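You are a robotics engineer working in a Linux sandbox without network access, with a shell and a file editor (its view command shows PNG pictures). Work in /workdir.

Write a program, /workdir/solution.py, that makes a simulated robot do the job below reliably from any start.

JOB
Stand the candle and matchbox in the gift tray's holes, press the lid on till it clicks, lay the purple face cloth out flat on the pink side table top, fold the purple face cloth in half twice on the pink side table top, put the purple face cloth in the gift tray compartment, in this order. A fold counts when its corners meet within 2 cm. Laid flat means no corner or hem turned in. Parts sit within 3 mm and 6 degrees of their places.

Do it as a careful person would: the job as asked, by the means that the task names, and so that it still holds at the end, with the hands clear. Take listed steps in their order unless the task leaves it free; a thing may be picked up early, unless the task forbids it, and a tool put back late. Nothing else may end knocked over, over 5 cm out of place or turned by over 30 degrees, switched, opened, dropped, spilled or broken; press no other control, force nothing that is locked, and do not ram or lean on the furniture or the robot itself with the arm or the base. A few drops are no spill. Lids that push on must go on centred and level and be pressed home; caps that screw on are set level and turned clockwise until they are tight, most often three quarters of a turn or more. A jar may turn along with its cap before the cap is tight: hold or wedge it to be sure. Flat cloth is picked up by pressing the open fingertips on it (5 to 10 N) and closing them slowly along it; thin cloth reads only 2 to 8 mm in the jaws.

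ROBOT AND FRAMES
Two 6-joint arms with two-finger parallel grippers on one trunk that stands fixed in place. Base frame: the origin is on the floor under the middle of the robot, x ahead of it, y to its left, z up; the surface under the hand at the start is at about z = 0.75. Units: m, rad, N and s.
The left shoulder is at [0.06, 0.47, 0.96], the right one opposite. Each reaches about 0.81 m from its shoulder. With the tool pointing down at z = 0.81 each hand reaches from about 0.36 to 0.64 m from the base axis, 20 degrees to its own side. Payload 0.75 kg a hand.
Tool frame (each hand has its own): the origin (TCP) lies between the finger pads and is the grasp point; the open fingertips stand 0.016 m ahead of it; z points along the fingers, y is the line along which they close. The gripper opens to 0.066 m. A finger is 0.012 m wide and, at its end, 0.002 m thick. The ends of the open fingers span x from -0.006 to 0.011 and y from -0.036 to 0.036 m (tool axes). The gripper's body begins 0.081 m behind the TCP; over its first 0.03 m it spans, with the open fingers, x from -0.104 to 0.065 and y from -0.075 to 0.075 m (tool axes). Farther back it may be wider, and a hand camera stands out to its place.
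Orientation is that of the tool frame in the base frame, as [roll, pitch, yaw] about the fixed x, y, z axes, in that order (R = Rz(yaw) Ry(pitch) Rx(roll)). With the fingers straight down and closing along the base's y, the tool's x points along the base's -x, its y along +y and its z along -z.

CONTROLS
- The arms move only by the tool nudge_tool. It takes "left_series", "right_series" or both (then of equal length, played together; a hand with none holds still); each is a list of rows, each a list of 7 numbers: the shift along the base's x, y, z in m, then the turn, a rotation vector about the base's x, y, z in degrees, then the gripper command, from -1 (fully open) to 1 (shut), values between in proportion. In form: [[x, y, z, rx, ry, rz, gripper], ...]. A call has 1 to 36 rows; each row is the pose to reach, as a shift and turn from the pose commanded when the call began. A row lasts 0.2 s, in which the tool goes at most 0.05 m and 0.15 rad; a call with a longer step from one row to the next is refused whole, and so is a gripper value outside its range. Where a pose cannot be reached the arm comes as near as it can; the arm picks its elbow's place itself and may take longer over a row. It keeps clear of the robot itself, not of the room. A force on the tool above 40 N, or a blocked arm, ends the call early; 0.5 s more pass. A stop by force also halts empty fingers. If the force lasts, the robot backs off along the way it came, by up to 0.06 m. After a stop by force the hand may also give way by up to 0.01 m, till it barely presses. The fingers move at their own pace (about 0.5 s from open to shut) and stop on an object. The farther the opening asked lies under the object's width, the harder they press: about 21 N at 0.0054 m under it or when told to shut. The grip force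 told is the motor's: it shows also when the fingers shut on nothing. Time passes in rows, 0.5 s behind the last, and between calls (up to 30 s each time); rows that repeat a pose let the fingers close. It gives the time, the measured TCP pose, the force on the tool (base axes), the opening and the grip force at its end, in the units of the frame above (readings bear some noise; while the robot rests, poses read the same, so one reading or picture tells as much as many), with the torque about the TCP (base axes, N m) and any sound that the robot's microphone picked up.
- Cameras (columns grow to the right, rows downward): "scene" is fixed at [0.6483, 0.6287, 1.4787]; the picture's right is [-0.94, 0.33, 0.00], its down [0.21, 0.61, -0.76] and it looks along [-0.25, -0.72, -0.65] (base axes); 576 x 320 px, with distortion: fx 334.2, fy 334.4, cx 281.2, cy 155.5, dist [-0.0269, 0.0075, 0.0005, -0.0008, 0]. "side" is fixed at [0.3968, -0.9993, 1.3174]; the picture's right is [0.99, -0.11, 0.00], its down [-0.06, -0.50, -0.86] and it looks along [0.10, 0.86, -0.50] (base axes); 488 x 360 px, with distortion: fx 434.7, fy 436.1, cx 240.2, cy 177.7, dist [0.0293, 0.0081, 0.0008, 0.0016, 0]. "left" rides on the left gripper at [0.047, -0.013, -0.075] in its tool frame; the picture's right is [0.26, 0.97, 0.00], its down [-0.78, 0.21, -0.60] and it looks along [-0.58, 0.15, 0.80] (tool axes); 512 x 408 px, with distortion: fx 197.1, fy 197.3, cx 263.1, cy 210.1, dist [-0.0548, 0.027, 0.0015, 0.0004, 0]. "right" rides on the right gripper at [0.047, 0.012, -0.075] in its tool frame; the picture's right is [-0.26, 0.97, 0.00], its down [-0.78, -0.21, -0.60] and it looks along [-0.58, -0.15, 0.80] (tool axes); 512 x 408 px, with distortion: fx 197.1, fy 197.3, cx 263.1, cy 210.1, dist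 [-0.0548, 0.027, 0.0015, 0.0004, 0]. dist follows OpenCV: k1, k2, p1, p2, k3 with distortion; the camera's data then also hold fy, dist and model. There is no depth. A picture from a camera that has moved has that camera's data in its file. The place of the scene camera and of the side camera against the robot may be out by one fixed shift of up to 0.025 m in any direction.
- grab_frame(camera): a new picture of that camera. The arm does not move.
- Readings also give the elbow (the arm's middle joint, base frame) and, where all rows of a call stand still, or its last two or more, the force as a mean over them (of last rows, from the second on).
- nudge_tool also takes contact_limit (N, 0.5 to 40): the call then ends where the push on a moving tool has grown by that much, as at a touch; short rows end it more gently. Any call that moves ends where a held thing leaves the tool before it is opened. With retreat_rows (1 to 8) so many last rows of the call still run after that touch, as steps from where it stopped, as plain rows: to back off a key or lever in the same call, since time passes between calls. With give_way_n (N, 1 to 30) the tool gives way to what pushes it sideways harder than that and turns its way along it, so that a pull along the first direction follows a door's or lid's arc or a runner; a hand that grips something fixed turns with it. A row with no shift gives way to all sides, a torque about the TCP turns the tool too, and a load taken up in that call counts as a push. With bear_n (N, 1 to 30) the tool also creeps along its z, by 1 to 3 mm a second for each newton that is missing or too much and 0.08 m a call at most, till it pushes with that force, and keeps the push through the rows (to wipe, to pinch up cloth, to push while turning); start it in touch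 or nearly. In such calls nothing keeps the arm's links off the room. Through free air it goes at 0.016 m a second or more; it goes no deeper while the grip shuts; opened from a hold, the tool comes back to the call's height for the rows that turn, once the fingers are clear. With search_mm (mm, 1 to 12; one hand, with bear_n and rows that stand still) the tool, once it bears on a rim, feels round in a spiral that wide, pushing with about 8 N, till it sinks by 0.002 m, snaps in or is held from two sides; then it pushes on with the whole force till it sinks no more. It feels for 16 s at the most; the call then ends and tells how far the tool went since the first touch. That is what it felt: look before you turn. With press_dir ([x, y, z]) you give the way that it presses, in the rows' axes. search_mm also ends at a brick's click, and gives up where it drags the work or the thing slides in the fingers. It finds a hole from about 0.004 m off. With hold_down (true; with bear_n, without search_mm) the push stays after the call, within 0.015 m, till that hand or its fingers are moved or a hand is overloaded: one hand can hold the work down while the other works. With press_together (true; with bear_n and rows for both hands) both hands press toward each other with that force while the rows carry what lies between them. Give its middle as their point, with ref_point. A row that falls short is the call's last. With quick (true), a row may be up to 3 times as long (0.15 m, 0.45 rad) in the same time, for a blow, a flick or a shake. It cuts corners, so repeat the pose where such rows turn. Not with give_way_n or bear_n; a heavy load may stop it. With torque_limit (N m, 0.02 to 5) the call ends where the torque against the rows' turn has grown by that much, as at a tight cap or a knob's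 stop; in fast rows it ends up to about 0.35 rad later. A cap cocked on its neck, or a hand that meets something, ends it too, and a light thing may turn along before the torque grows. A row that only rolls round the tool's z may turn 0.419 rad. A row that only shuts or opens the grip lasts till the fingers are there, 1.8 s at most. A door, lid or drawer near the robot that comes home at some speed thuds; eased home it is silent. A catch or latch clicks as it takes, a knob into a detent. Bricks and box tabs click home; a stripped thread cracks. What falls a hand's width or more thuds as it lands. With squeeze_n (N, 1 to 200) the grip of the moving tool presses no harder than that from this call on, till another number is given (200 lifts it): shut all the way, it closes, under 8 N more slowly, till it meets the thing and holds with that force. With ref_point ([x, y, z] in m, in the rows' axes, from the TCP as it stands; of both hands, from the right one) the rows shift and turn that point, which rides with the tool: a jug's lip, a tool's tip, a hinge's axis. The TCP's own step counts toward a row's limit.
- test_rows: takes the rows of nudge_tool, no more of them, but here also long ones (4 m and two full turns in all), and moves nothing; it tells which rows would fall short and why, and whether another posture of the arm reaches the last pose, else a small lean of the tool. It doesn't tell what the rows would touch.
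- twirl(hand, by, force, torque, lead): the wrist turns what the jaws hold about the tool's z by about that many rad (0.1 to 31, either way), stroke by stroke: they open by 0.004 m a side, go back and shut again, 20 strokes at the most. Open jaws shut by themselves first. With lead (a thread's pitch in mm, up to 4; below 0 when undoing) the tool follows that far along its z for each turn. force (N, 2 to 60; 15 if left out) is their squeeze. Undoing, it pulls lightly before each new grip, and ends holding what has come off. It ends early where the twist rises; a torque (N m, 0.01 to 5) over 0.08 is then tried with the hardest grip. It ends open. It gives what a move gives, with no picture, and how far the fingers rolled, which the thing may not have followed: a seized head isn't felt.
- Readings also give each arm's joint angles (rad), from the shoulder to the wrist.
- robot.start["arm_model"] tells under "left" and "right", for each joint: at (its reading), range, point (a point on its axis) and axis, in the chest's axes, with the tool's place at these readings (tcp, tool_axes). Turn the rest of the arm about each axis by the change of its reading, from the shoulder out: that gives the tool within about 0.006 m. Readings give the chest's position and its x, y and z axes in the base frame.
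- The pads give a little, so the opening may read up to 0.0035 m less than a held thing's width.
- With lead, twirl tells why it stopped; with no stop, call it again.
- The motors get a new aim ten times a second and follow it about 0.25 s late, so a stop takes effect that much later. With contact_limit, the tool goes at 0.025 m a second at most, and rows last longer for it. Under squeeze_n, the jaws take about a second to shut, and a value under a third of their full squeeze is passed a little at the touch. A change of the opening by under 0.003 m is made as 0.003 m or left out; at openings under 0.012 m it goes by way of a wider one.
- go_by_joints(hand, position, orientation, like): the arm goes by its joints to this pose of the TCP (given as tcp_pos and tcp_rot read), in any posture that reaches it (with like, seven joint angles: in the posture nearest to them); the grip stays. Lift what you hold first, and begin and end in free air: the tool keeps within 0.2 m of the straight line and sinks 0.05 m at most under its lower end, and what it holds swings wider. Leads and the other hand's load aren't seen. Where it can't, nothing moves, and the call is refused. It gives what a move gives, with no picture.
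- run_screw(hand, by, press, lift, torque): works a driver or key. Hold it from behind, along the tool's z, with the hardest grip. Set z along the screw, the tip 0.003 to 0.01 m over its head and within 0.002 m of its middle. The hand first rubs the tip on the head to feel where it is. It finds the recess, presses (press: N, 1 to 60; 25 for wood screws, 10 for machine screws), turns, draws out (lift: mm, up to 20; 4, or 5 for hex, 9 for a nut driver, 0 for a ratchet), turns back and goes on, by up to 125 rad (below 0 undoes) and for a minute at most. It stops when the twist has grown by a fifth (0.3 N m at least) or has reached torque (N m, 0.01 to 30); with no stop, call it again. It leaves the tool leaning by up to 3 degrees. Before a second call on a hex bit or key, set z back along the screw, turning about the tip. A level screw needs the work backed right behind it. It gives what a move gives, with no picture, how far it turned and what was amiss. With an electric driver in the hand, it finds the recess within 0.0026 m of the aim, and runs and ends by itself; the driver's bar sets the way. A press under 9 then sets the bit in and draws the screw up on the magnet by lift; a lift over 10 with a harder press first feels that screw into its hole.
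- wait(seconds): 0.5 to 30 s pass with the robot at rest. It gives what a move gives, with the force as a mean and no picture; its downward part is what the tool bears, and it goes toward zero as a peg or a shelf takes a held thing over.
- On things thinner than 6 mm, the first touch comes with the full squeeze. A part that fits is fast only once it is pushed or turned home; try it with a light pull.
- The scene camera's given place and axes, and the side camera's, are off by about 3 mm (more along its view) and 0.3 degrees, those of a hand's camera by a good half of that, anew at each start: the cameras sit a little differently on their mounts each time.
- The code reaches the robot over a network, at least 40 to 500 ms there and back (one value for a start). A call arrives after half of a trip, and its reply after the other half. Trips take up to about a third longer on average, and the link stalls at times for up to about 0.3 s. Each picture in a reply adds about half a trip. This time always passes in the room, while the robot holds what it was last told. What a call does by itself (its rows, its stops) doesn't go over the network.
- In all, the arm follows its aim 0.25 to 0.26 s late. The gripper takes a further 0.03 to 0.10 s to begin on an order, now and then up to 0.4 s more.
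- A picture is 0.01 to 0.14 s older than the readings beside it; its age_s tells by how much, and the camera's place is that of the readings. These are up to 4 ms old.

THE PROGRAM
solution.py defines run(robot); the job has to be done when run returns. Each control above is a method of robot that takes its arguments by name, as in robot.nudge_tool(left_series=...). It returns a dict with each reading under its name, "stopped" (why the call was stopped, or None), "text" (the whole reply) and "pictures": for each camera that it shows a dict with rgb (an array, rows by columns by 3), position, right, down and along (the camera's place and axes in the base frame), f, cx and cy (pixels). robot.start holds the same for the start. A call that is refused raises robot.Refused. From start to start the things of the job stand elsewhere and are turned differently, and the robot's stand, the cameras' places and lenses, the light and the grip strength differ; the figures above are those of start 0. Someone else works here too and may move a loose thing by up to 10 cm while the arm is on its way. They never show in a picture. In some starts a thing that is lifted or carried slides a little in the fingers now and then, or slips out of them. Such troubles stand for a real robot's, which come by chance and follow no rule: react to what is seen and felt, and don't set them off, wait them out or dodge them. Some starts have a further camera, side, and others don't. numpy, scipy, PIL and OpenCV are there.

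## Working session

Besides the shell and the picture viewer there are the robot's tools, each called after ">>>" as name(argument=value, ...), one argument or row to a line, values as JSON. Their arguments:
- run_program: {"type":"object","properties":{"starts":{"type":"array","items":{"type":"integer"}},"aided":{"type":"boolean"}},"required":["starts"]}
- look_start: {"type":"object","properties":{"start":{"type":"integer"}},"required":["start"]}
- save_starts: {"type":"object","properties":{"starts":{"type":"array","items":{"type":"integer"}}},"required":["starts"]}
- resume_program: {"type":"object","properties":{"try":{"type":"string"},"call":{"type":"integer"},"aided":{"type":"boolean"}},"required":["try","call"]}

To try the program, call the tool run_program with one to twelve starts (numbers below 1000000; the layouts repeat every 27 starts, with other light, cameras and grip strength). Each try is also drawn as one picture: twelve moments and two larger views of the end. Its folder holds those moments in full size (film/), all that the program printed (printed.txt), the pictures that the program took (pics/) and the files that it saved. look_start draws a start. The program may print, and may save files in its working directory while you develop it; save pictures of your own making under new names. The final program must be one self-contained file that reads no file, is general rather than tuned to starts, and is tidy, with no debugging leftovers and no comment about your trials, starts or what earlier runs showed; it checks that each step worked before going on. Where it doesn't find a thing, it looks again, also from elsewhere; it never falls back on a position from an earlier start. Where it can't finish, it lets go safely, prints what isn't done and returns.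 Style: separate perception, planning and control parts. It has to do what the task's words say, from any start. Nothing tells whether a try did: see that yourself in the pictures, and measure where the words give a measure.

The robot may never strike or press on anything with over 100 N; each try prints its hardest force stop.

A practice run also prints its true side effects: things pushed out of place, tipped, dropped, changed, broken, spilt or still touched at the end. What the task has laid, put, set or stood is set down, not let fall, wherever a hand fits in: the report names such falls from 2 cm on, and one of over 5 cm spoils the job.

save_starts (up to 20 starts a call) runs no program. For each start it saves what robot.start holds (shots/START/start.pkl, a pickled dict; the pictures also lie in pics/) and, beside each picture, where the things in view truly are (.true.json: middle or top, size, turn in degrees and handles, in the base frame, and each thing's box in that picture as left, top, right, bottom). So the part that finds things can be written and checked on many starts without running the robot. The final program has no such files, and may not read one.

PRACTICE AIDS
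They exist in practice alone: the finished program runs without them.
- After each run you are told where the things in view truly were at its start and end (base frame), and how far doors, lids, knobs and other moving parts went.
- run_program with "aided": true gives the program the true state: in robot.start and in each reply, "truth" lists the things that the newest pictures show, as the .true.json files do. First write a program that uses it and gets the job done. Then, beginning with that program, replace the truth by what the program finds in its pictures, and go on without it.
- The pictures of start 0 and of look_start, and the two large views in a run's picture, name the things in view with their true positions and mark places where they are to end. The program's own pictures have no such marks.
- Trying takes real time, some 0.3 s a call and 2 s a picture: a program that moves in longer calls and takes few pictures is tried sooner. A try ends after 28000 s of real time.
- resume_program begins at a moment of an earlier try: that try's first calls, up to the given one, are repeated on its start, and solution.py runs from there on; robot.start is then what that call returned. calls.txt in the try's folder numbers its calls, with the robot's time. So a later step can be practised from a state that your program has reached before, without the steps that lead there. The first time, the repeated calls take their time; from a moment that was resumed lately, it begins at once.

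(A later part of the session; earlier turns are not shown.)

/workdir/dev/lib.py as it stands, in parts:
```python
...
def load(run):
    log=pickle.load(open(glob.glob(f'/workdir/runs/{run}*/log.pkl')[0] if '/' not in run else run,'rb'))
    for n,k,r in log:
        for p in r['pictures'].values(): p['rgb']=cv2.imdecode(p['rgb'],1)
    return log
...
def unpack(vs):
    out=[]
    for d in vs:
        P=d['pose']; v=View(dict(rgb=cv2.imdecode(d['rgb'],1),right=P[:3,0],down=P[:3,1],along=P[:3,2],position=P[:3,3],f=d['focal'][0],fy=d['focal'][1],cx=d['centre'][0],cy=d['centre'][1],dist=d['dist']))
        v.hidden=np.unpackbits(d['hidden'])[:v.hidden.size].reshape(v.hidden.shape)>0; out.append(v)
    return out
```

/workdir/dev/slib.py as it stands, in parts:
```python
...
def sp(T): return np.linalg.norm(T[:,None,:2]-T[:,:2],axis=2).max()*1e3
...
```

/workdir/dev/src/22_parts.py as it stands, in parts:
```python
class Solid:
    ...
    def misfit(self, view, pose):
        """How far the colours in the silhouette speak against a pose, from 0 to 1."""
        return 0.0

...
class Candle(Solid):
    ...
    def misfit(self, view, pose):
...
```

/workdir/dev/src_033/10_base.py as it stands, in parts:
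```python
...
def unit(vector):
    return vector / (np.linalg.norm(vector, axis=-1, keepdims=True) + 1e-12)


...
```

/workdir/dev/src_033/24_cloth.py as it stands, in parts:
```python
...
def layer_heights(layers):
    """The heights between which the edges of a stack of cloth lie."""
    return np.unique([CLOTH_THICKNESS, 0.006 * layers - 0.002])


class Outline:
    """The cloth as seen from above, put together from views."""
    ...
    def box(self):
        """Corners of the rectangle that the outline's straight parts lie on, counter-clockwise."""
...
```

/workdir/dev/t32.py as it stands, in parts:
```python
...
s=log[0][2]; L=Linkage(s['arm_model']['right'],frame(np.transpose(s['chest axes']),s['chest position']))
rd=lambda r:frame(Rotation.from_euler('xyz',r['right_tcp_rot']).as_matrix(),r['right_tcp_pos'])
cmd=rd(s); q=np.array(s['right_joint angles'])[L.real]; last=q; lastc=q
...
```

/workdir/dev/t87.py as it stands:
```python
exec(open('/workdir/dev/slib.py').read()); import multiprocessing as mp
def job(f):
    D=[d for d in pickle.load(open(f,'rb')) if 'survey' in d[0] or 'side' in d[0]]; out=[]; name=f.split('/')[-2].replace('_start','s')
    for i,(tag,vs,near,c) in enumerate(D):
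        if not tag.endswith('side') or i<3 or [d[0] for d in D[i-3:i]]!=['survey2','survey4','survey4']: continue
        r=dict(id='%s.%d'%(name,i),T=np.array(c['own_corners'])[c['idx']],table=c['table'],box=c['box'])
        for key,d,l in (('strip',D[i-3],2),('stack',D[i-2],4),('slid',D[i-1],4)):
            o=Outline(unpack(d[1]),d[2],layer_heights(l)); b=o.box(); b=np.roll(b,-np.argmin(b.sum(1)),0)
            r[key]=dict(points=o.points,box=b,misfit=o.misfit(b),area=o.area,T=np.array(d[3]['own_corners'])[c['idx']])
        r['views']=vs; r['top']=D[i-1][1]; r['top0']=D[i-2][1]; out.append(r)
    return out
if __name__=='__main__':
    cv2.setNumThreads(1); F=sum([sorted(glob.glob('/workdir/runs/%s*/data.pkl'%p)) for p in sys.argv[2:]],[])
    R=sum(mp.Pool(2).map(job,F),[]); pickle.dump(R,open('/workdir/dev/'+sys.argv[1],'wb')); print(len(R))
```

```bash
cd /workdir; python3 - <<'E'
p='dev/t87.py'; s=open(p).read()
s=s.replace("        r['views']=vs;","""        for d in D[i+1:]:
            if d[0]!='survey4': break
            if d[3]['centre'][1]<-0.08:
                o=Outline(unpack(d[1]),d[2],layer_heights(4)+0.005); b=o.box(); b=np.roll(b,-np.argmin(b.sum(1)),0)
                r['packed']=dict(points=o.points,box=b,misfit=o.misfit(b),area=o.area,T=np.array(d[3]['own_corners'])[c['idx']],top=d[1],n=d[3]['n']); break
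        rf=f.replace('data.pkl','rec.pkl')
        if 'packed' in r: r['w']=[q['widths'][0] for q in pickle.load(open(rf,'rb')) if q['tag']=='pack closed' and c['n']<q['n']<r['packed']['n']]
        r['views']=vs;""")
open(p,'w').write(s)
E
python3 dev/t87.py folds.pkl 029 030; cat > dev/t92.py <<'E'
exec(open('/workdir/dev/slib.py').read())
R=sum([pickle.load(open(f,'rb')) for f in glob.glob('/workdir/dev/folds*.pkl')],[]); R=[r for r in R if 'packed' in r]; R.sort(key=lambda r:sp(r['packed']['T']))
def tops(o,lo):
    P,b=o['points'],o['box']; a=unit(b[2]-b[3]); c=unit(b[2]-b[1]); P=P[np.linalg.norm(P-b[2],axis=1)<0.04]
    th=np.radians(np.linspace(lo,90-lo,9)); D=np.outer(np.cos(th),a)+np.outer(np.sin(th),c); return sp(P[np.argmax(P@D.T,0)])
rel=lambda T:(T[[3,0,1],:2]-T[2,:2]).ravel()*1e3; Dl=[]
for r in R:
    p=r['packed']; b=p['box']; s=np.linalg.norm(b-np.roll(b,-1,0),axis=1)*1e3; d=rel(p['T'])-rel(r['T']); Dl.append(d)
    print('%-10s %2.0f>%2.0f top %2.0f s1 %3.0f s3 %3.0f mis %4.1f w %s %s z %s'%(r['id'],sp(r['T']),sp(p['T']),tops(p,22),s[1],s[3],p['misfit']*1e3,np.round(np.array(r['w'][-1:])*1e3,1),np.round(d).astype(int),np.round((p['T'][[2,3,0,1],2]-0.755)*1e3).astype(int)))
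print(np.mean(Dl,0),np.std(Dl,0))
E
python3 dev/t92.py
```

```text
45
029s67.6    9> 6 top  6 s1 135 s3 128 mis  6.4 w [] [-2  4 -1  5  0  6] z [ 5 10 16 23]
029s68.21  12> 9 top 11 s1 134 s3 125 mis  5.6 w [] [-2  4 -1  7  0  6] z [ 3  9 17 26]
030s87.8   11>10 top 11 s1 133 s3 129 mis  6.5 w [10.6] [-2 -5  0 -3  5 -9] z [ 6  9 15 21]
030s88.7    5>11 top  2 s1 130 s3 128 mis  6.4 w [12.] [ -2  -4  -3  -2   6 -13] z [ 3  9 14 19]
030s85.7    9>11 top  2 s1 132 s3 128 mis  3.5 w [11.4] [ -2  -2  -1  -2   6 -12] z [ 4  9 15 24]
029s71.23   9>11 top 14 s1 136 s3 133 mis  8.6 w [] [-1  0 -2  3  3  2] z [ 3 10 15 29]
030s80.9    9>11 top 16 s1 141 s3 130 mis  7.9 w [14.7] [-1  0 -1  1  6 -2] z [ 3  9 14 20]
029s68.31  12>12 top  3 s1 139 s3 126 mis  3.1 w [] [ 0 -1  0  0  2 -1] z [ 3 11 17 25]
030s86.6   11>13 top  8 s1 127 s3 129 mis  4.7 w [11.8] [-2 -3 -1 -5  0 -8] z [ 3  9 14 32]
029s70.7   12>13 top 13 s1 137 s3 134 mis  6.9 w [] [ 3 -4  7 -4 12 -5] z [ 4  8 13 21]
030s79.7   11>13 top  8 s1 142 s3 130 mis  5.6 w [14.3] [1 0 2 2 5 0] z [ 3  8 14 21]
029s78.6   15>14 top 18 s1 136 s3 132 mis  9.6 w [] [-1  3 -1  3  1  2] z [ 5 10 16 27]
030s83.22  14>14 top  5 s1 138 s3 129 mis  4.5 w [12.8] [-1  0  0  0  1  0] z [ 3  9 14 21]
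029s77.25  11>14 top 12 s1 127 s3 128 mis  6.5 w [] [ 1 -1  2 -4  2 -2] z [ 4  9 13 20]
029s70.32  17>14 top  4 s1 136 s3 136 mis  4.1 w [] [ 0 -3  2 -3  9 -3] z [ 3  8 17 22]
029s74.6    8>14 top 17 s1 139 s3 134 mis 11.5 w [] [-2 -3 -3 -1  2 -6] z [ 3  8 14 25]
029s73.6   18>15 top  3 s1 132 s3 130 mis  5.1 w [] [0 1 1 3 4 3] z [ 3  9 15 30]
029s77.7   17>15 top 20 s1 135 s3 129 mis  9.1 w [] [-1  0 -2  3 -1  3] z [ 4 10 16 21]
029s69.18  12>16 top  5 s1 131 s3 132 mis  7.7 w [] [ 1 -6  2 -5  5 -7] z [ 3  9 16 19]
029s74.19  16>16 top 19 s1 137 s3 129 mis 10.7 w [] [2 0 3 1 5 2] z [ 7 11 25 26]
030s82.24  10>16 top 20 s1 129 s3 135 mis 10.0 w [12.6] [-2  0 -3  1  3 -8] z [ 3  9 14 20]
029s72.7   15>17 top  7 s1 134 s3 129 mis  7.4 w [] [-1  0 -1  2  2  0] z [ 3 10  9 18]
029s73.19   5>17 top 19 s1 135 s3 131 mis  7.2 w [] [ -2 -15  -3 -16   1 -16] z [ 3  8 13 25]
029s73.29  16>18 top 19 s1 137 s3 134 mis  9.3 w [] [ 2 -1  2  0  6 -1] z [ 5 11 16 23]
029s76.30  15>19 top  5 s1 135 s3 128 mis  5.8 w [] [ 1 -1  2  0  9 -1] z [ 5 11 21 22]
029s75.14  16>20 top 21 s1 129 s3 132 mis  9.1 w [] [-2  1 -3  3  3  0] z [ 3 10 13 17]
029s76.18  19>20 top 22 s1 134 s3 131 mis 11.4 w [] [ 1 -6  1 -1  4 -4] z [ 3  9 15 18]
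029s76.7   12>21 top 28 s1 146 s3 135 mis 12.2 w [] [ -2   1 -11   9  -4   2] z [ 3  9 13  8]
029s71.9   12>21 top  3 s1 133 s3 131 mis  5.8 w [] [ 1 -6  3 -5  7 -6] z [ 4  8 13 19]
029s78.27  28>21 top  6 s1 136 s3 138 mis  4.7 w [] [-1  4 -1  8  8  1] z [ 3  8 17 19]
029s68.11  14>22 top  4 s1 140 s3 128 mis  5.5 w [] [ -2 -10   1 -12   8 -16] z [ 3 11 16 20]
030s90.8   21>23 top 28 s1 137 s3 127 mis 12.4 w [12.2] [ 1 -1  0 -3  3 -3] z [ 7 13 21 22]
029s72.35  23>23 top 24 s1 133 s3 135 mis 10.8 w [] [ 1 -1  0 -1  4  1] z [ 6 10 11 24]
029s67.17  13>23 top 18 s1 139 s3 135 mis 10.6 w [] [  2  -8   5  -8   8 -12] z [ 3  8 13 22]
029s71.43  11>26 top  5 s1 142 s3 134 mis  7.0 w [] [ -6 -13  -2 -15   0 -16] z [ 3 10 13 16]
029s70.21  20>27 top 30 s1 131 s3 131 mis 14.5 w [] [ 1 -4  1 -2  7 -5] z [ 3 10 15 17]
029s69.7   21>28 top 28 s1 132 s3 133 mis 14.1 w [] [-1 -1  1 -2  5 -4] z [ 3 12 16 24]
029s78.16  17>28 top  5 s1 140 s3 130 mis  5.5 w [] [ -3  -8   0 -12   6 -16] z [ 3 11  7 19]
029s69.32  20>29 top  5 s1 144 s3 122 mis  6.8 w [] [ -4  -7   0  -3   6 -11] z [ 3  9 10 14]
029s72.18  23>31 top 32 s1 136 s3 129 mis 11.2 w [] [  0  -1   1  -1   4 -12] z [ 9  8 11 18]
030s81.8   30>31 top 19 s1 140 s3 135 mis  9.0 w [11.2] [ -1 -12   3  -8   6 -10] z [ 7 10  4 20]
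029s67.31  19>32 top  5 s1 141 s3 129 mis  6.5 w [] [ -4 -13  -4 -14  -1 -14] z [ 3  9 14 28]
[-0.76 -2.9  -0.12 -1.93  4.   -4.64] [1.82 4.65 2.81 5.72 3.23 6.34]
```

```bash
cd /workdir; cat dev/src/30_control.py; ls runs/029_start71 runs/030_start85; cat dev/build.py; cat dev/explib.py | head -60
```

```text
# ======================================================================================
# Control
# ======================================================================================

def in_steps(tracks, shift, angle):
    """Lists of poses, filled in alike so that no step is longer than a shift or an angle."""
    filled = [track[:1] for track in tracks]
    for legs in zip(*(zip(track, track[1:]) for track in tracks)):
        twists = np.array([twist_between(*leg) for leg in legs])
        count = int((np.linalg.norm(twists.reshape(-1, 2, 3), axis=2) / [shift, angle]).max()) + 1
        for poses, (start, _), twist in zip(filled, legs, twists):
            poses += [twisted(start, twist * (k + 1) / count) for k in range(count)]
    return filled


class Hands:
    """Moves the arms to corrected poses, takes pictures and keeps the world up to date."""

    LONGEST = 0.59
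    FRICTION = np.array([3.5, 12, 8, 2, 3, 4.5]) / 1000

    def __init__(self, robot, world):
        self.robot, self.world, self.heard = robot, world, ""
        self.gap = {side: FULL_OPENING for side in SIDES}
        self.lag = {side: np.zeros(6) for side in SIDES}

    def posture(self, side, tip, rotation=None, spare=np.zeros(3)):
        """A pose with the fingertips at tip, leaning away from a rotation no more than the arm's reach needs.

        From there the hand can go on by the shift spare.
        """
        azimuth = self.world.linkage[side].azimuth(tip)
        rotation = upright(azimuth) if rotation is None else rotation
        for lean in np.arange(0, 0.91, 0.02):
            pose = tip_pose(tip, leaning(rotation, lean, azimuth))
            if self.reaches(side, pose) and self.reaches(side, shifted(pose, spare)):
                break
        return pose

    def reaches(self, side, pose):
        return self.world.linkage[side].stretch(pose) < self.LONGEST

    def may_flip(self, side, pose):
        """Whether a pose has the wrist so straight, or bent so far back, that it would flip over on the way."""
        twist, bend = self.world.linkage[side].inverse(pose, self.world.angles[side])[3:5]
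        return abs(bend) < 0.35 or bend * np.cos(twist) < -0.1

    def _nudge(self, series, **options):
        reply = self.robot.nudge_tool(**{side + "_series": rows for side, rows in series.items()}, **options)
        self.world.take_readings(reply)
        self.heard += str(reply.get("heard", ""))
        if reply["stopped"] or "bear_n" in options:
            self.lag.update({side: np.zeros(6) for side in series})
        return reply

    def _row(self, side, twist=np.zeros(6)):
        grip = np.clip(1 - 2 * self.gap[side] / FULL_OPENING, -1, 1)
        return [float(value) for value in np.r_[twist[:3], np.degrees(twist[3:]), grip]]

    def _aims(self, side, poses):
        """What to command for each pose: its reading, led by the lag that friction gives each joint."""
        linkage, lag = self.world.linkage[side], self.lag[side]
        angles = last = linkage.inverse(poses[0], self.world.angles[side])
        aims = []
        for pose in poses:
            reading, angles = self.world.reading_for(side, pose, angles)
            moved = np.abs(angles - last) > 0.001
            lag, last = np.where(moved, np.sign(angles - last) * self.FRICTION, lag), np.where(moved, angles, last)
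            aims.append(twisted(reading, linkage.forward(angles)[1] @ lag))
        self.lag[side] = lag
        return aims

    def follow(self, paths, pace=0.035, **options):
        """Take the hands together through their lists of poses. Tells whether nothing stopped them."""
        sides = list(paths)
        tracks = in_steps([[self.world.tool(side)] + list(paths[side]) for side in sides], pace, 0.12)
        aims = in_steps([self._aims(side, track[:23]) for side, track in zip(sides, tracks)], 0.049, 0.147)
        series = {side: [self._row(side, twist_between(track[0], pose)) for pose in track[1:37]]
                  for side, track in zip(sides, aims)}
        if self._nudge(series, **options)["stopped"]:
            return False
        return len(tracks[0]) <= 23 or self.follow({side: track[23:] for side, track in zip(sides, tracks)}, pace, **options)

    def miss(self, side, pose):
        """How far the hand is from a pose, with a turn counted as the shift it makes 4 cm away."""
        twist = twist_between(self.world.tool(side), pose)
        return np.hypot(np.linalg.norm(twist[:3]), 0.04 * np.linalg.norm(twist[3:]))

    def settle(self, goals, within=0.0015, tries=3):
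        """Move to poses, and correct for what the soft joints fall short."""
        for attempt in range(tries):
            paths = {side: [pose] for side, pose in goals.items() if self.miss(side, pose) > within + 0.0002 * attempt}
            if not paths or not self.follow(paths, 0.02):
                break

    def route(self, side, goal, height):
        """Poses that lead up to a height over the table, across, and down to a goal."""
        linkage, now = self.world.linkage[side], self.world.tool(side)
        ends = [shifted(pose, UP * max(0, TABLE_Z + height - carry(pose, FINGERTIP)[2])) for pose in (now, goal)]
        tips = [carry(pose, FINGERTIP) for pose in ends]
        rolls = [wrap(yaw_of(pose) - linkage.azimuth(tip)) for pose, tip in zip(ends, tips)]
        middle = np.mean(tips, axis=0)
        halfway = frame(turn(UP * (np.mean(rolls) - rolls[0] + linkage.azimuth(middle) - linkage.azimuth(tips[0])))
                        @ now[:3, :3], np.mean(ends, axis=0)[:3, 3])
        way = ends[:1] + [halfway] * int(abs(rolls[1] - rolls[0]) > 2) + ends[1:]
        return [self.within_reach(side, pose) for pose in way] + [goal]

    def within_reach(self, side, pose):
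        linkage = self.world.linkage[side]
        excess = max(0, linkage.stretch(pose) - self.LONGEST - 0.005)
        return shifted(pose, -1.1 * excess * np.r_[heading(linkage.azimuth(pose[:3, 3])), 0])

    def travel(self, goals, height=0.11, pace=0.04):
        routes = {side: self.route(side, goal, height) for side, goal in goals.items()}
        longest = max(map(len, routes.values()))
        return self.follow({side: way[:1] * (longest - len(way)) + way for side, way in routes.items()}, pace)

    def swing(self, side, pose, angles):
        """Go by the joints to a pose in free air, in the posture nearest to some angles. Tells whether it went."""
        reading, angles = self.world.reading_for(side, pose, angles)
        orientation = Rotation.from_matrix(reading[:3, :3]).as_euler("xyz")
        try:
            reply = self.robot.go_by_joints(hand=side, position=reading[:3, 3].tolist(),
                                            orientation=orientation.tolist(), like=np.insert(angles, 2, 0).tolist())
        except self.robot.Refused:
            return False
        self.world.take_readings(reply)
        self.lag[side] = np.zeros(6)
        return not reply["stopped"]

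    def shift(self, sides, shift, pace=0.02):
        return self.follow({side: [self.within_reach(side, shifted(self.world.tool(side), shift))] for side in sides}, pace)

    def grip(self, sides, gap, rows=1, drift=None, **options):
        """Bring the jaws to a gap, in as many equal steps as rows, while each hand drifts by a shift."""
        series, start = {side: [] for side in sides}, dict(self.gap)
        for share in np.linspace(0, 1, rows + 1)[1:]:
            for side in sides:
                self.gap[side] = start[side] + share * (gap - start[side])
                series[side].append(self._row(side, share * np.r_[drift[side] if drift else np.zeros(3), 0, 0, 0]))
        return self._nudge(series, **options)

    def press(self, sides, force, seconds=1.0, **options):
        """Creep straight down and bear on what is there."""
        series = {side: [self._row(side)] * int(np.ceil(seconds / 0.2)) for side in sides}
        return self._nudge(series, bear_n=force, press_dir=[0, 0, -1], **options)

    def touch(self, poses, force):
        """Come down gently to poses just over a surface, and bear on it."""
        self.follow({side: [shifted(pose, UP * rise) for rise in (0.025, 0.012, 0)] for side, pose in poses.items()}, 0.012)
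        self.press(list(poses), force, 0.8)

    def slide_jaws(self, still, gap, force):
        """Shut or open the jaws while they bear down, so that the finger that lies a given way stays put."""
        drift = {side: way * 0.6 * (self.gap[side] - gap) for side, way in still.items()}
        self.grip(list(still), gap, 4, drift, bear_n=force, press_dir=[0, 0, -1])
        self.grip(list(still), gap)

    def drag(self, side, twist, force):
        """Shift and turn a hand while it bears down."""
        count = int(np.linalg.norm(twist * [1, 1, 1, 0.2, 0.2, 0.2]) / 0.012) + 2
        rows = [self._row(side, share * twist) for share in np.linspace(0, 1, count)[1:]]
        self._nudge({side: rows}, bear_n=force, press_dir=[0, 0, -1])

    def rest(self, side, height=0.2):
        """A pose out of the other hand's way."""
        across = 0.42 if side == "left" else -0.15
        return self.posture(side, carry(self.world.table, [0.1 - TABLE_HALF[0], across, height]))

    def holds(self, side):
        return self.world.opening[side] > self.gap[side] + 0.0012

    def viewpoint(self, side, target, distance, lean=0.0):
        """A hand pose whose camera has a point in the clear part of its picture."""
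        mount = self.world.mount[side]
        spot = carry(mount, distance * unit(np.array([0.0, -0.55, 1.0])))
        yaw = self.world.linkage[side].azimuth(target)
        for lean in np.arange(lean, 1.0, 0.04):
            rotation = hand_pose(target, yaw, lean)[:3, :3]
            pose = frame(rotation, target - rotation @ spot)
            if self.reaches(side, pose):
                break
        return pose

    def picture(self, camera):
        return self.robot.grab_frame(camera=camera)["pictures"][camera]

    def look(self, side, covered=None):
        """Take a picture with a hand's camera and calibrate the arm by it, but for what is covered in it."""
        view = self.world.hand_view(side, self.picture(side))
        if covered:
            view.covered = covered(view)
        self.world.register([view])
        if view.tray_match < 0.25:
            self.world.refind_tray(view, View(self.picture("scene")))
        return view

    def look_at(self, side, target, distance, lean=0.0):
        self.travel({side: self.viewpoint(side, target, distance, lean)})
        return self.look(side)

runs/029_start71:
calls.txt
data.pkl
film
film.png
log.pkl
pics
printed.txt
rec.pkl
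solution.py
trace.txt

runs/030_start85:
calls.txt
data.pkl
film
film.png
log.pkl
pics
printed.txt
rec.pkl
solution.py
trace.txt
"""build.py [experiment files...] [--final]: writes solution.py"""
import sys,glob
args=[a for a in sys.argv[1:] if not a.startswith('--')]
parts=[open(f).read().rstrip('\n')+'\n' for f in sorted(glob.glob('/workdir/dev/src/*.py'))]
text='\n\n'.join(parts)
if '--final' not in sys.argv:
    text+=''.join('\n\n'+open(a).read() for a in args)+open('/workdir/dev/harness.py').read()
compile(text,'solution.py','exec')
open('/workdir/solution.py','w').write(text); print(len(text.split('\n')),'lines')
import numpy as np, pickle, time, os, sys
from scipy.spatial.transform import Rotation as Rot
DOWN=Rot.from_euler('xyz',[np.pi,0,np.pi])
SH={'left':np.array([0.06,0.47,0.96]),'right':np.array([0.06,-0.47,0.96])}
def ori(yaw,tilt=0,az=None):
    az=yaw if az is None else az
    ax=np.array([np.sin(np.radians(az)),-np.cos(np.radians(az)),0])
    return Rot.from_rotvec(ax*np.radians(tilt))*Rot.from_euler('z',yaw,degrees=True)*DOWN
def azim(h,p): return np.degrees(np.arctan2(p[1]-SH[h][1],p[0]-SH[h][0]))
class X:
    def __init__(s,robot):
        s.robot=robot; s.r=robot.start; s.log=[]; s.g={h:1-2*min(1,robot.start[h+'_width']/0.066) if robot.start[h+'_finger_force']<3 else 1 for h in SH}; s.t0=time.time()
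        s.start=int(os.getcwd().split('start')[-1].split('_')[0])
        s.log.append(('start',robot.start,None))
    def pose(s,h): return np.array(s.r[h+'_tcp_pos']), Rot.from_euler('xyz',s.r[h+'_tcp_rot'])
    def rows(s,h,p,R,n):
        p0,R0=s.pose(h); d=np.array(p)-p0; rv=np.degrees((R*R0.inv()).as_rotvec())
        return [[float(x) for x in list(d*(k+1)/n)+list(rv*(k+1)/n)+[s.g[h]]] for k in range(n)]
    def need(s,h,p,R,step):
        p0,R0=s.pose(h)
        return int(max(np.linalg.norm(np.array(p)-p0)/step,(R*R0.inv()).magnitude()/0.13))+1
    def call(s,**kw):
        t=time.time(); t0=s.r['t']; s.r=s.robot.nudge_tool(**kw); s.log.append(('move',s.r,kw))
        s.dt=(round(time.time()-t,1),round(s.r['t']-t0,1))
        if s.r['stopped']: print('  STOPPED',s.r['stopped'])
        return s.r
    def move(s,h,p,R,step=0.04,say=True,**kw):
        r=s.call(**{h+'_series':s.rows(h,p,R,min(36,s.need(h,p,R,step)))},**kw)
        if say: print(h,'->',np.round(p,3),'real/sim',s.dt,'err',np.round((s.pose(h)[0]-p)*1e3,1),np.round(np.degrees((s.pose(h)[1]*R.inv()).as_rotvec()),1),'F',r[h+'_wrist_force'],'w',r[h+'_width'])
        return r
    def move2(s,pl,Rl,pr,Rr,step=0.04,**kw):
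        n=min(36,max(s.need('left',pl,Rl,step),s.need('right',pr,Rr,step)))
        r=s.call(left_series=s.rows('left',pl,Rl,n),right_series=s.rows('right',pr,Rr,n),**kw)
        print('both real/sim',s.dt,'err',np.round((s.pose('left')[0]-pl)*1e3,1),np.round((s.pose('right')[0]-pr)*1e3,1),r['left_width'],r['right_width'])
        return r
    def grip(s,h,g,n=3,**kw):
        g0=s.g[h]; s.g[h]=g
        r=s.call(**{h+'_series':[[0,0,0,0,0,0,float(g0+(g-g0)*(k+1)/n)] for k in range(n)]},**kw)
        print(h,'grip',g,'real/sim',s.dt,'w',r[h+'_width'],r[h+'_finger_force'],'pos',r[h+'_tcp_pos'],'F',r[h+'_wrist_force'])
        return r
    def grab(s,c):
        r=s.robot.grab_frame(camera=c); s.log.append(('pic',r,s.r)); return r
    def cloth(s,r=None):
        for t in (r or s.r).get('truth',[]):
            if 'cloth' in t['name']: return t
    def save(s):
        pickle.dump(s.log,open('log.pkl','wb')); print('real total',round(time.time()-s.t0))
```

```bash
cd /workdir; cat dev/harness.py; cat > dev/t93.py <<'E'
exec(open('/workdir/dev/slib.py').read())
R=sum([pickle.load(open(f,'rb')) for f in glob.glob('/workdir/dev/folds*.pkl')],[])
for name in sys.argv[1:]:
    r=[r for r in R if r['id'].endswith('s'+name)][0]; run=r['id'].split('.')[0].replace('s','_start')
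    log=pickle.load(open('/workdir/runs/%s/log.pkl'%run,'rb')); D=pickle.load(open('/workdir/runs/%s/data.pkl'%run,'rb')); n1=r['packed']['n']
    idx=[d[3]['idx'] for d in D if d[3]['n']==n1][0]; print(r['id']); T0=None
    for n in range(n1-14,n1+1):
        nm,kw,rep=log[n]; t=[t for t in rep.get('truth',[]) or [] if 'cloth' in t['name']]
        if not t: print(n,nm); continue
        T=np.array(t[0]['own_corners'])[idx]; T0=T if T0 is None else T0
        print(n,nm[:5],'bear' if 'bear_n' in kw else '    ','w%.1f'%(rep.get('right_width',0)*1e3),np.round(np.array(rep.get('right_tcp_pos',[0]*3))*1e3).astype(int),'c2',np.round((T[2]-T0[2])*1e3).astype(int),np.round((T[[3,0,1],:2]-T[2,:2]).ravel()*1e3).astype(int))
E
python3 dev/t93.py 71.43 68.11 85.7
```

```text
# ============================ development harness (never in the final file) ============================
import os as _os, pickle as _pk, sys as _sys, time as _tm, traceback as _tb
_TRUTH = {}
_LOGF = None
def note(*a):
    print(*a, file=_LOGF, flush=True)
def truth(word):
    return next((t for n, t in _TRUTH.items() if word in n and 'compartment' not in n), None)
def true_pose(word):
    t = truth(word)
    return frame(turn(UP * np.radians(t['yaw'])), t['centre'])
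class _Spy:
    def __init__(s, robot):
        s._r, s.log, s.Refused, s.start, s.n = robot, [], robot.Refused, robot.start, 0
        s._keep('start', {}, robot.start)
    def _keep(s, name, kw, r):
        for t in r.get('truth', []) or []: _TRUTH[t['name']] = t
        r = dict(r)
        r['pictures'] = {c: dict(p, rgb=cv2.imencode('.png', np.ascontiguousarray(p['rgb']))[1]) for c, p in r.get('pictures', {}).items()}
        s.log.append((name, kw, r))
    def __getattr__(s, name):
        f = getattr(s._r, name)
        def call(**kw):
            r = f(**kw); s.n += 1
            s._keep(name, kw, r)
            if name == 'nudge_tool':
                o = {k: v for k, v in kw.items() if 'series' not in k}
                d = ' | '.join(f"{h[0]} n{len(kw[h+'_series'])} {np.round(np.array(kw[h+'_series'][-1][:3])*1e3,1)} g{kw[h+'_series'][-1][6]:.2f} -> {r[h+'_tcp_pos']} F{r[h+'_wrist_force']} w{r[h+'_width']} {r[h+'_finger_force']}" for h in SIDES if h + '_series' in kw)
                extra = [l for l in r['text'].split('\n') if not l.startswith(('left_', 'right_', 'chest', 't:')) and 'joints allow' not in l]
                note(f"  #{s.n} t{r['t']}", d, o or '', 'STOP ' + r['stopped'] if r['stopped'] else '', ' '.join(extra)[:400])
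            else: note(f"  #{s.n} {name}", kw)
            return r
        return call
START = int(_os.getcwd().split('start')[-1].split('_')[0]) if 'start' in _os.getcwd() else -1
_main = run
def run(robot):
    global _LOGF
    _LOGF = open('trace.txt', 'w'); np.set_printoptions(precision=4, suppress=True, linewidth=200)
    spy = _Spy(robot); t0 = _tm.time()
    try:
        _main(spy)
    except Exception:
        note(_tb.format_exc()); print(_tb.format_exc().strip().split(chr(10))[-1])
    finally:
        _pk.dump(spy.log, open('log.pkl', 'wb')); print('calls', spy.n, 'real', round(_tm.time() - t0))
029s71.43
731 grab_      w0.0 [0 0 0] c2 [0 0 0] [ -8  -5  -6  -8  -3 -10]
732 nudge      w65.8 [367  44 779] c2 [0 0 0] [ -8  -5  -6  -8  -4 -10]
733 nudge bear w65.9 [367  44 777] c2 [0 0 0] [ -8  -5  -6  -8  -4 -10]
734 nudge bear w10.6 [376  80 780] c2 [14  3  0] [-10  -3  -8  -7  -6  -9]
735 nudge      w10.4 [376  80 780] c2 [14  4  0] [-10  -4  -8  -7  -6  -9]
736 nudge      w10.1 [370  80 794] c2 [11  0  0] [-9 -4 -8 -7 -5 -9]
737 grab_      w0.0 [0 0 0] c2 [11  0  0] [-9 -4 -8 -7 -5 -9]
738 nudge      w10.1 [ 354 -152  812] c2 [ -10 -216    5] [-14 -18  -9 -24  -4 -23]
739 nudge bear w10.1 [ 356 -150  806] c2 [ -10 -216    5] [-14 -17  -8 -23  -3 -22]
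740 grab_      w0.0 [0 0 0] c2 [ -10 -216    5] [-14 -17  -8 -23  -3 -22]
741 nudge bear w58.1 [ 355 -184  785] c2 [ -10 -216    5] [-14 -18  -9 -23  -4 -26]
742 nudge      w58.1 [ 355 -185  785] c2 [ -10 -216    5] [-14 -18  -9 -23  -4 -26]
743 nudge      w58.0 [ 354 -185  856] c2 [ -10 -216    5] [-14 -18  -9 -23  -4 -26]
744 nudge      w66.0 [ 357 -136 1087] c2 [ -10 -216    5] [-14 -18  -9 -23  -4 -26]
745 grab_      w0.0 [0 0 0] c2 [ -10 -216    5] [-14 -18  -9 -23  -4 -26]
029s68.11
211 nudge      w52.4 [ 368 -210  965] c2 [0 0 0] [-4  4 -7  8 -7 -7]
212 grab_      w0.0 [0 0 0] c2 [0 0 0] [-4  4 -7  8 -7 -7]
213 nudge      w66.1 [419  34 868] c2 [0 0 0] [-4  4 -7  8 -7 -7]
214 grab_      w0.0 [0 0 0] c2 [0 0 0] [-4  4 -7  8 -7 -7]
215 nudge      w66.1 [416  28 779] c2 [0 0 0] [-4  4 -7  8 -7 -7]
216 nudge bear w66.1 [416  28 779] c2 [0 0 0] [-4  4 -7  8 -7 -7]
217 nudge bear w10.8 [426  64 781] c2 [10  5  0] [-4  5 -7  9 -7 -5]
218 nudge      w11.0 [426  64 781] c2 [10  6  0] [-4  5 -7  8 -7 -5]
219 nudge      w10.4 [419  65 796] c2 [9 1 0] [-4  5 -7  9 -7 -5]
220 grab_      w0.0 [0 0 0] c2 [9 1 0] [-4  5 -7  9 -7 -5]
221 nudge      w10.4 [ 402 -170  811] c2 [ -25 -211    5] [ -6  -5  -6  -5   2 -22]
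222 nudge      w65.7 [ 404 -198  818] c2 [ -25 -211    5] [ -6  -5  -6  -4   2 -22]
223 nudge      w65.7 [ 406 -198  897] c2 [ -25 -211    5] [ -6  -5  -6  -4   2 -22]
224 nudge      w65.7 [ 402 -140 1091] c2 [ -25 -211    5] [ -6  -5  -6  -4   2 -22]
225 grab_      w0.0 [0 0 0] c2 [ -25 -211    5] [ -6  -5  -6  -4   2 -22]
030s85.7
300 grab_      w0.0 [0 0 0] c2 [0 0 0] [-2  2  0  5 -6 -3]
301 nudge      w65.4 [410  29 867] c2 [0 0 0] [-2  2  0  5 -6 -3]
302 grab_      w0.0 [0 0 0] c2 [0 0 0] [-2  2  0  5 -6 -3]
303 nudge      w65.4 [411  28 776] c2 [0 0 0] [-2  2  0  5 -6 -3]
304 nudge bear w65.7 [411  28 776] c2 [0 0 0] [-2  2  0  5 -6 -3]
305 nudge bear w11.8 [422  62 778] c2 [11  5  0] [-2  3  1  6 -6 -2]
306 nudge      w11.4 [422  62 779] c2 [11  6  0] [-2  2  1  5 -6 -2]
307 nudge      w10.6 [414  60 790] c2 [ 9 -1  0] [-2  3  1  5 -6 -2]
308 nudge      w10.6 [ 408 -161  811] c2 [  -7 -213    5] [-3 -2  0  0 -3 -6]
309 nudge bear w10.6 [ 409 -159  804] c2 [  -7 -212    5] [-3 -2  0  0 -3 -6]
310 nudge bear w58.1 [ 408 -193  783] c2 [  -8 -214    5] [ -4  -3  -1   0  -3 -11]
311 nudge      w58.1 [ 408 -193  783] c2 [  -8 -214    5] [ -4  -3  -1   0  -3 -11]
312 nudge      w57.8 [ 408 -194  852] c2 [  -9 -215    5] [ -3  -3   0   0  -2 -11]
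313 nudge      w65.7 [ 412 -146 1087] c2 [  -9 -215    5] [ -3  -3   0   0  -2 -11]
314 grab_      w0.0 [0 0 0] c2 [  -9 -215    5] [ -3  -3   0   0  -2 -11]
```

```bash
cd /workdir; cat > dev/t94.py <<'E'
exec(open('/workdir/dev/slib.py').read())
R=[r for r in sum([pickle.load(open(f,'rb')) for f in glob.glob('/workdir/dev/folds*.pkl')],[]) if 'packed' in r]; out=[]; cache_={}
rel=lambda T:(T[[3,0,1],1]-T[2,1])*1e3
for r in R:
    run=r['id'].split('.')[0].replace('s','_start')
    if run not in cache_: cache_={run:(pickle.load(open('/workdir/runs/%s/log.pkl'%run,'rb')),pickle.load(open('/workdir/runs/%s/data.pkl'%run,'rb')))}
    log,D=cache_[run]; n1=r['packed']['n']; idx=[d[3]['idx'] for d in D if d[3]['n']==n1][0]
    TT=lambda n:np.array([t for t in log[n][2]['truth'] if 'cloth' in t['name']][0]['own_corners'])[idx]
    n=max(k for k in range(n1-15,n1) if 'bear_n' in log[k][1] and log[k][2]['right_width']<0.03 and log[k-1][2].get('right_width',0)>0.05)
    m=[k for k in range(n+3,n1) if log[k][0]=='nudge_tool'][0]; W=lambda k:log[k][2]['right_width']*1e3
    rows=log[n][1]['right_series']; a,b=log[n-1][2],log[n][2]
    out.append((W(n+1),'%-10s w %4.1f lift %4.1f end %4.1f gap %2.0f drift %2.0f moved %2.0f dz %2.0f force %.0f close %s carry %s rel %s c2 %s'%(r['id'],W(n+1),W(n+2),W(m),W(n-1),rows[-1][1]*1e3,(b['right_tcp_pos'][1]-a['right_tcp_pos'][1])*1e3,(b['right_tcp_pos'][2]-a['right_tcp_pos'][2])*1e3,log[n+1][2]['right_finger_force'],np.round(rel(TT(n+2))-rel(TT(n-2))).astype(int),np.round(rel(TT(m))-rel(TT(n+2))).astype(int),np.round(rel(TT(n1))-rel(TT(m))).astype(int),np.round((TT(n+1)[2]-TT(n-2)[2])[:2]*1e3).astype(int))))
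print('\n'.join(o[1] for o in sorted(out)))
E
python3 dev/t94.py; grep -n "def pack" -A24 runs/029_start71/solution.py | head -40
```

```text
029s71.43  w 10.4 lift 10.1 end 10.1 gap 66 drift 40 moved 36 dz  3 force 31 close [1 1 1] carry [-14 -17 -14] rel [ 0  1 -3] c2 [14  4]
030s87.8   w 10.6 lift  9.9 end  9.9 gap 66 drift 40 moved 34 dz  2 force 33 close [0 1 0] carry [-6 -6 -5] rel [-1  0 -3] c2 [13  4]
029s69.32  w 10.8 lift 10.4 end 10.4 gap 66 drift 40 moved 34 dz  4 force 30 close [1 2 2] carry [-7 -6 -9] rel [ 0  1 -4] c2 [ 4 14]
029s78.16  w 10.9 lift 10.6 end 10.6 gap 66 drift 40 moved 35 dz  4 force 32 close [1 2 1] carry [ -8 -14 -15] rel [-1  0 -2] c2 [ 6 13]
029s68.11  w 11.0 lift 10.4 end 10.4 gap 66 drift 40 moved 36 dz  3 force 22 close [1 1 2] carry [-10 -14 -17] rel [0 1 0] c2 [10  6]
030s81.8   w 11.2 lift 10.8 end 10.6 gap 66 drift 40 moved 38 dz  5 force 34 close [0 0 0] carry [-12  -8  -9] rel [ 0 -1 -1] c2 [11  5]
030s85.7   w 11.4 lift 10.6 end 10.6 gap 66 drift 40 moved 33 dz  2 force 27 close [1 0 1] carry [-5 -5 -4] rel [-1  0 -5] c2 [11  6]
029s77.25  w 11.5 lift 10.9 end 10.5 gap 66 drift 40 moved 35 dz  4 force 28 close [2 1 2] carry [-3 -6 -4] rel [0 1 0] c2 [18  1]
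029s67.31  w 11.6 lift 10.7 end 10.7 gap 66 drift 40 moved 35 dz  2 force 21 close [2 2 2] carry [-15 -15 -14] rel [ 0 -1 -2] c2 [11  5]
029s73.19  w 11.6 lift 10.9 end 10.9 gap 66 drift 40 moved 36 dz  3 force 25 close [1 0 0] carry [-16 -16 -15] rel [ 0  0 -1] c2 [13  9]
029s67.6   w 11.8 lift 11.6 end 11.5 gap 66 drift 40 moved 36 dz  4 force 21 close [1 1 4] carry [2 3 2] rel [1 1 1] c2 [ 6 10]
029s71.9   w 11.8 lift 11.7 end 11.7 gap 66 drift 40 moved 36 dz  5 force 33 close [0 0 3] carry [-5 -6 -7] rel [ 0  1 -2] c2 [7 8]
030s86.6   w 11.8 lift 11.2 end 11.2 gap 66 drift 40 moved 36 dz  1 force 21 close [2 0 2] carry [-7 -8 -8] rel [-1  0 -3] c2 [13  7]
029s75.14  w 12.0 lift 11.4 end 11.4 gap 66 drift 40 moved 35 dz  2 force 32 close [3 3 2] carry [-2 -1 -3] rel [0 1 1] c2 [14  3]
030s88.7   w 12.0 lift 10.8 end 10.8 gap 66 drift 40 moved 35 dz  1 force 24 close [-1  0 -1] carry [-8 -6 -5] rel [ 0  0 -4] c2 [11 10]
029s78.6   w 12.2 lift 11.8 end 11.8 gap 66 drift 40 moved 38 dz  3 force 32 close [0 1 2] carry [2 3 2] rel [ 1  0 -1] c2 [ 5 12]
030s90.8   w 12.2 lift 11.1 end 10.9 gap 66 drift 40 moved 34 dz  2 force 32 close [0 1 0] carry [-1 -4 -4] rel [1 1 1] c2 [9 8]
029s70.21  w 12.6 lift 12.0 end 12.0 gap 66 drift 40 moved 34 dz  2 force 21 close [1 4 1] carry [-5 -3 -2] rel [-1 -3 -5] c2 [25 -5]
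029s74.6   w 12.6 lift 11.5 end 11.5 gap 66 drift 40 moved 35 dz  3 force 31 close [ 0  0 -1] carry [-3  0 -2] rel [ 0 -1 -3] c2 [14  5]
030s82.24  w 12.6 lift 11.5 end 11.5 gap 66 drift 39 moved 33 dz  2 force 32 close [ 1  0 -1] carry [-2 -2 -2] rel [ 0  1 -2] c2 [18  0]
029s70.32  w 12.8 lift 12.8 end 12.6 gap 66 drift 40 moved 36 dz  2 force 21 close [ 0 -1  0] carry [-3 -1 -3] rel [ 0 -1  0] c2 [13  7]
029s78.27  w 12.8 lift 12.2 end 12.2 gap 66 drift 40 moved 36 dz  3 force 33 close [ 0 -1  1] carry [3 8 3] rel [ 0  1 -4] c2 [11  7]
030s83.22  w 12.8 lift 12.0 end 11.9 gap 66 drift 40 moved 36 dz  1 force 30 close [0 0 0] carry [ 0 -1  2] rel [ 0  1 -2] c2 [11  8]
029s72.18  w 12.9 lift 11.7 end 11.7 gap 66 drift 40 moved 36 dz  2 force 24 close [-1 -1 -1] carry [ -1   0 -11] rel [0 0 0] c2 [12  8]
029s70.7   w 13.0 lift 12.4 end 12.2 gap 66 drift 40 moved 36 dz  3 force 20 close [-1  0  1] carry [-3 -3 -4] rel [ 0  0 -1] c2 [18  0]
029s69.7   w 13.2 lift 12.4 end 12.4 gap 66 drift 40 moved 33 dz  2 force 33 close [1 0 0] carry [-1 -3 -4] rel [0 1 0] c2 [12  7]
029s73.29  w 13.3 lift 12.6 end 12.2 gap 66 drift 40 moved 34 dz  2 force 24 close [0 0 0] carry [-2 -1 -1] rel [1 1 0] c2 [10  9]
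029s73.6   w 13.3 lift 12.9 end 12.9 gap 66 drift 40 moved 35 dz  5 force 24 close [0 0 1] carry [1 3 4] rel [ 0  0 -2] c2 [11 10]
029s76.18  w 13.3 lift 12.2 end 12.2 gap 66 drift 40 moved 36 dz  2 force 26 close [ 0  0 -1] carry [-5 -1 -4] rel [-1  0  0] c2 [9 9]
029s76.30  w 13.3 lift 12.6 end 12.6 gap 66 drift 40 moved 34 dz  1 force 26 close [ 1  0 -1] carry [0 1 1] rel [-1 -1 -1] c2 [6 9]
029s74.19  w 13.4 lift 12.6 end 12.4 gap 66 drift 40 moved 37 dz  2 force 32 close [1 1 1] carry [0 0 0] rel [0 1 1] c2 [11  8]
029s69.18  w 13.6 lift 12.4 end 12.4 gap 66 drift 39 moved 33 dz  4 force 33 close [0 0 1] carry [-6 -6 -7] rel [0 1 0] c2 [18 -1]
029s77.7   w 13.6 lift 12.6 end 12.3 gap 66 drift 40 moved 35 dz  2 force 27 close [0 1 1] carry [1 3 4] rel [-1  0 -1] c2 [ 6 10]
029s72.35  w 13.9 lift 12.8 end 12.6 gap 66 drift 40 moved 33 dz  1 force 23 close [-1 -1  0] carry [ 0 -1  1] rel [-1  0 -1] c2 [9 9]
029s68.21  w 14.0 lift 13.1 end 13.1 gap 66 drift 40 moved 38 dz  4 force 23 close [0 0 1] carry [4 6 8] rel [-1  0 -4] c2 [ 0 18]
029s68.31  w 14.0 lift 13.7 end 13.5 gap 66 drift 40 moved 38 dz  2 force 23 close [1 1 1] carry [-2 -1 -1] rel [ 0  0 -1] c2 [11  8]
030s79.7   w 14.3 lift 12.9 end 12.9 gap 66 drift 40 moved 34 dz  2 force 22 close [0 1 1] carry [0 2 1] rel [ 0 -1 -2] c2 [11  6]
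029s71.23  w 14.6 lift 13.5 end 13.2 gap 66 drift 40 moved 36 dz  3 force 30 close [-1 -1 -1] carry [0 2 2] rel [0 1 0] c2 [ 8 11]
030s80.9   w 14.7 lift 13.8 end 13.8 gap 66 drift 40 moved 34 dz  3 force 30 close [1 1 2] carry [ 0  0 -2] rel [ 0  1 -1] c2 [ 7 11]
029s72.7   w 14.8 lift 12.9 end 12.9 gap 66 drift 40 moved 36 dz  3 force 25 close [0 0 1] carry [-1  1  1] rel [ 0  1 -1] c2 [ 3 15]
029s67.17  w 15.8 lift 15.0 end 14.9 gap 66 drift 40 moved 35 dz  4 force 19 close [0 0 0] carry [ -8  -8 -12] rel [0 0 0] c2 [ 9 10]
029s76.7   w 16.9 lift 16.6 end 16.6 gap 66 drift 40 moved 33 dz -1 force 23 close [-1 -1  1] carry [ 3 14  9] rel [-1 -4 -2] c2 [ 2 20]
1918:    def pack(self, corners):
1919-        """Pinch all layers at their crease, and draw them over the tray's wall into the compartment."""
1920-        hands, middle = self.hands, corners.mean(axis=0)
1921-        way = unit(corners[2] + corners[3] - corners[0] - corners[1])
1922-        spot = corners[:2].mean(axis=0) + self.PACK_DEPTH * way
1923-        pinch = self.pinch_at("right", None, spot, way, FULL_OPENING, self.PACK_STEP)
1924-        if not pinch:
1925-            return
1926-        self.hover([pinch])
1927-        hands.look("right")
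1928-        if not self.pick_up([pinch]):
1929-            return
1930-        self.near = self.world.in_tray(COMPARTMENT)[:2]
1931-        goal = self.near + pinch.spot - middle
1932-        H = self.PACK_HIGH
1933-        steps = [(pinch.spot - 0.02 * way, H), (goal + 0.05 * way, H), (goal, 0.035)]
1934-        hands.follow({"right": [hands.posture("right", at_height(*step), pinch.pose[:3, :3]) for step in steps]}, 0.015)
1935-        if self.PACK_PIN:
1936-            return self.release(["right"], -way)
1937-        hands.grip(["right"], FULL_OPENING, 4, {"right": np.r_[-way * 0.03, 0.004]})
1938-        hands.shift(["right"], UP * 0.08)
1939-
1940-    def stow(self):
1941-        """Bring the folded cloth into the compartment."""
1942-        for _ in range(3):
```

```bash
cd /workdir; cat dev/src/40_start.py dev/src/50_run.py; grep -n "def leaning" -B1 -A8 dev/src/10_base.py; grep -n "def tip_pose" -A5 dev/src/10_base.py; grep -n "def hand_pose" -A5 dev/src/10_base.py; grep -n "def upright" -A5 dev/src/10_base.py; cat dev/e18.py | head -30
```

```text
# ======================================================================================
# Planning
# ======================================================================================

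def get_bearings(hands):
    """Find the table and the tray, and calibrate both arms by them."""
    world, pictures = hands.world, hands.robot.start["pictures"]
    for attempt in range(4):
        first = [world.hand_view(side, pictures[side]) for side in SIDES]
        views = [View(pictures["scene"])] + first
        if world.find_table(views) and world.find_tray(views):
            hands.travel({"left": hands.viewpoint("left", world.in_tray([0, 0.12]), 0.33),
                          "right": hands.viewpoint("right", world.in_tray([0, -0.2]), 0.4)})
            second = [world.hand_view(side, hands.picture(side)) for side in SIDES]
            if world.calibrate(first + second):
                for view in second:
                    world.register([view])
                if world.orient_tray(second[1]):
                    return
        hands.travel({side: hands.posture(side, at_height([0.35 + 0.04 * attempt, sign * (0.4 - 0.06 * attempt)], 0.3))
                      for side, sign in zip(SIDES, (1, -1))}, 0.2)
        pictures = {camera: hands.picture(camera) for camera in ("scene",) + SIDES}
    raise Unfinished("the tray was not found")


def lookouts(world):
    """Points to look at, one after another, so as to see all of the table that the right hand works on."""
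    spots = [(-0.1, -0.36), (0.07, -0.13), (0.09, -0.42), (-0.1, -0.1), (-0.15, -0.5), (0.0, 0.1)]
    return list(carry(world.table, np.c_[spots, np.zeros(len(spots))]))
def withdraw(hands):
    """Set down whatever is held, and take the hands clear of the work."""
    for side in SIDES:
        if hands.holds(side):
            hands.follow({side: [shifted(hands.world.tool(side), UP * (TABLE_Z - hands.world.tip(side)[2]))]}, contact_limit=8)
            hands.grip([side], FULL_OPENING, 3)
    hands.travel({side: hands.rest(side) for side in SIDES}, 0.15)


def run(robot):
    hands = Hands(robot, World(robot.start))
    parts, cloth = PartWork(hands), ClothWork(hands)
    steps = [("find the tray", lambda: get_bearings(hands)),
             ("look over the table", parts.take_stock),
             ("stand the candle in its hole", lambda: parts.fit(CANDLE)),
             ("stand the matchbox in its slot", lambda: parts.fit(MATCHBOX)),
             ("put the lid on", lambda: parts.fit(LID)),
             ("press the lid home", parts.press_lid),
             ("lay the cloth out and fold it twice", cloth.fold),
             ("put the cloth in the compartment", cloth.stow)]
    for done, (_, step) in enumerate(steps):
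        try:
            step()
        except (Unfinished, robot.Refused) as trouble:
            print(f"Stopped: {trouble}. Not done: {'; '.join(name for name, _ in steps[done:])}.")
            break
    withdraw(hands)
132-
133:def leaning(rotation, lean, towards):
134-    """A hand's rotation with the fingers swung towards a bearing."""
135-    return turn(np.r_[heading(towards - np.pi / 2), 0] * lean) @ rotation
136-
137-
138-def tip_pose(tip, rotation):
139-    return frame(rotation, np.asarray(tip) - rotation @ FINGERTIP)
140-
141-
138:def tip_pose(tip, rotation):
139-    return frame(rotation, np.asarray(tip) - rotation @ FINGERTIP)
140-
141-
142-def hand_pose(tip, yaw, lean=0.0, towards=None):
143-    return tip_pose(tip, leaning(upright(yaw), lean, yaw if towards is None else towards))
142:def hand_pose(tip, yaw, lean=0.0, towards=None):
143-    return tip_pose(tip, leaning(upright(yaw), lean, yaw if towards is None else towards))
144-
145-
146-def tilt_of(pose):
147-    return np.arccos(np.clip(pose[2, 2], -1, 1))
128:def upright(yaw):
129-    """A hand's rotation with the fingers straight down. Its camera looks along the yaw, its jaws close across it."""
130-    return turn(UP * yaw) @ np.diag([-1.0, 1.0, -1.0])
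131-
132-
133-def leaning(rotation, lean, towards):
REC = []
def rec(cw, tag, look=True, **k):
    if look: cw.hands.picture('scene')
    w = cw.world
    REC.append(dict(tag=tag, rep=cw.rep, start=START, T=_T()[cw.idx], tips=np.array([w.tip(s) for s in SIDES[::-1]]), tools=[w.tool(s) for s in SIDES[::-1]], widths=[w.opening[s] for s in SIDES[::-1]], tray=w.tray, table=w.table, n=cw.hands.robot.n, **k))
    _pk.dump(REC, open('rec.pkl', 'wb'))
CW = []
def _staged(): return CW and getattr(CW[0], 'stage', '') in ('first', 'second', 'pack')
spy(ClothWork, 'pick_up', lambda s, r, pinches, *a: _staged() and rec(s, s.stage + ' lifted', spots=[p.spot for p in pinches], seen=[p.corner and p.corner.point for p in pinches], inward=[p.inward for p in pinches]))
spy(Hands, 'slide_jaws', before=lambda s, still, gap, force: _staged() and gap > 0 and rec(CW[0], CW[0].stage + ' low'))
spy(ClothWork, 'arc', lambda s, r, pinches, ends, way, steps: len(steps) == 2 and rec(s, s.stage + ' aim', False, ends=np.array(ends), way=way))
spy(Hands, 'look', lambda s, v, side, *a: _staged() and not getattr(CW[0], 'surveying', 0) and keep('%d %s %s %s' % (CW[0].rep, 'aim' if s.gap[side] == 0 else 'hover', CW[0].stage, side), [v], CW[0]))
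spy(ClothWork, 'survey', lambda s, *a: setattr(s, 'surveying', 0), lambda s, *a: setattr(s, 'surveying', 1))
def run(robot):
    hands = Hands(robot, World(robot.start)); get_bearings(hands); w = hands.world; hands.look_at('right', lookouts(w)[1], 0.37)
    cw = ClothWork(hands); CW.append(cw); rng = np.random.default_rng(START); U = lambda a, b: rng.uniform(a, b) / 1e3
    for cw.rep in range(REPS):
        if robot.n > 170 * REPS - 100: break
        cw.stage = ''; corners = cw.flatten()
        p = choose(rng, U, cw.rep); cw.__dict__.update(p)
        rec(cw, 'flat', False, box=corners, aim1=cw.AIM1, aim2=cw.AIM2, release=cw.RELEASE, p=p, open=truth('cloth')['lies_open'])
        cw.first_fold(corners); box = cw.folded_corners(2); rec(cw, 'first', False, box=box)
        if box is None: continue
        cw.RELEASE = 0.058; cw.second_fold(box); box = cw.folded_corners(4); rec(cw, 'second', False, box=box)
        if box is None: continue
        cw.slide('left', box, cw.place(0.222, 0.118)); box = cw.folded_corners(4); rec(cw, 'side', False, box=box)
        if box is None: continue
        keep('%d side' % cw.rep, cw.views_from_side(box[2], np.radians([-22, -45, -68]) + bearing(w.table[:, 0])), cw); DATA[-1][3]['box'] = box
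        cw.slide('left', box, cw.place(cw.measure(w.in_tray(COMPARTMENT)[:2])[0], 0.118)); box = cw.folded_corners(4); rec(cw, 'slide', False, box=box)
        if box is None: continue
```

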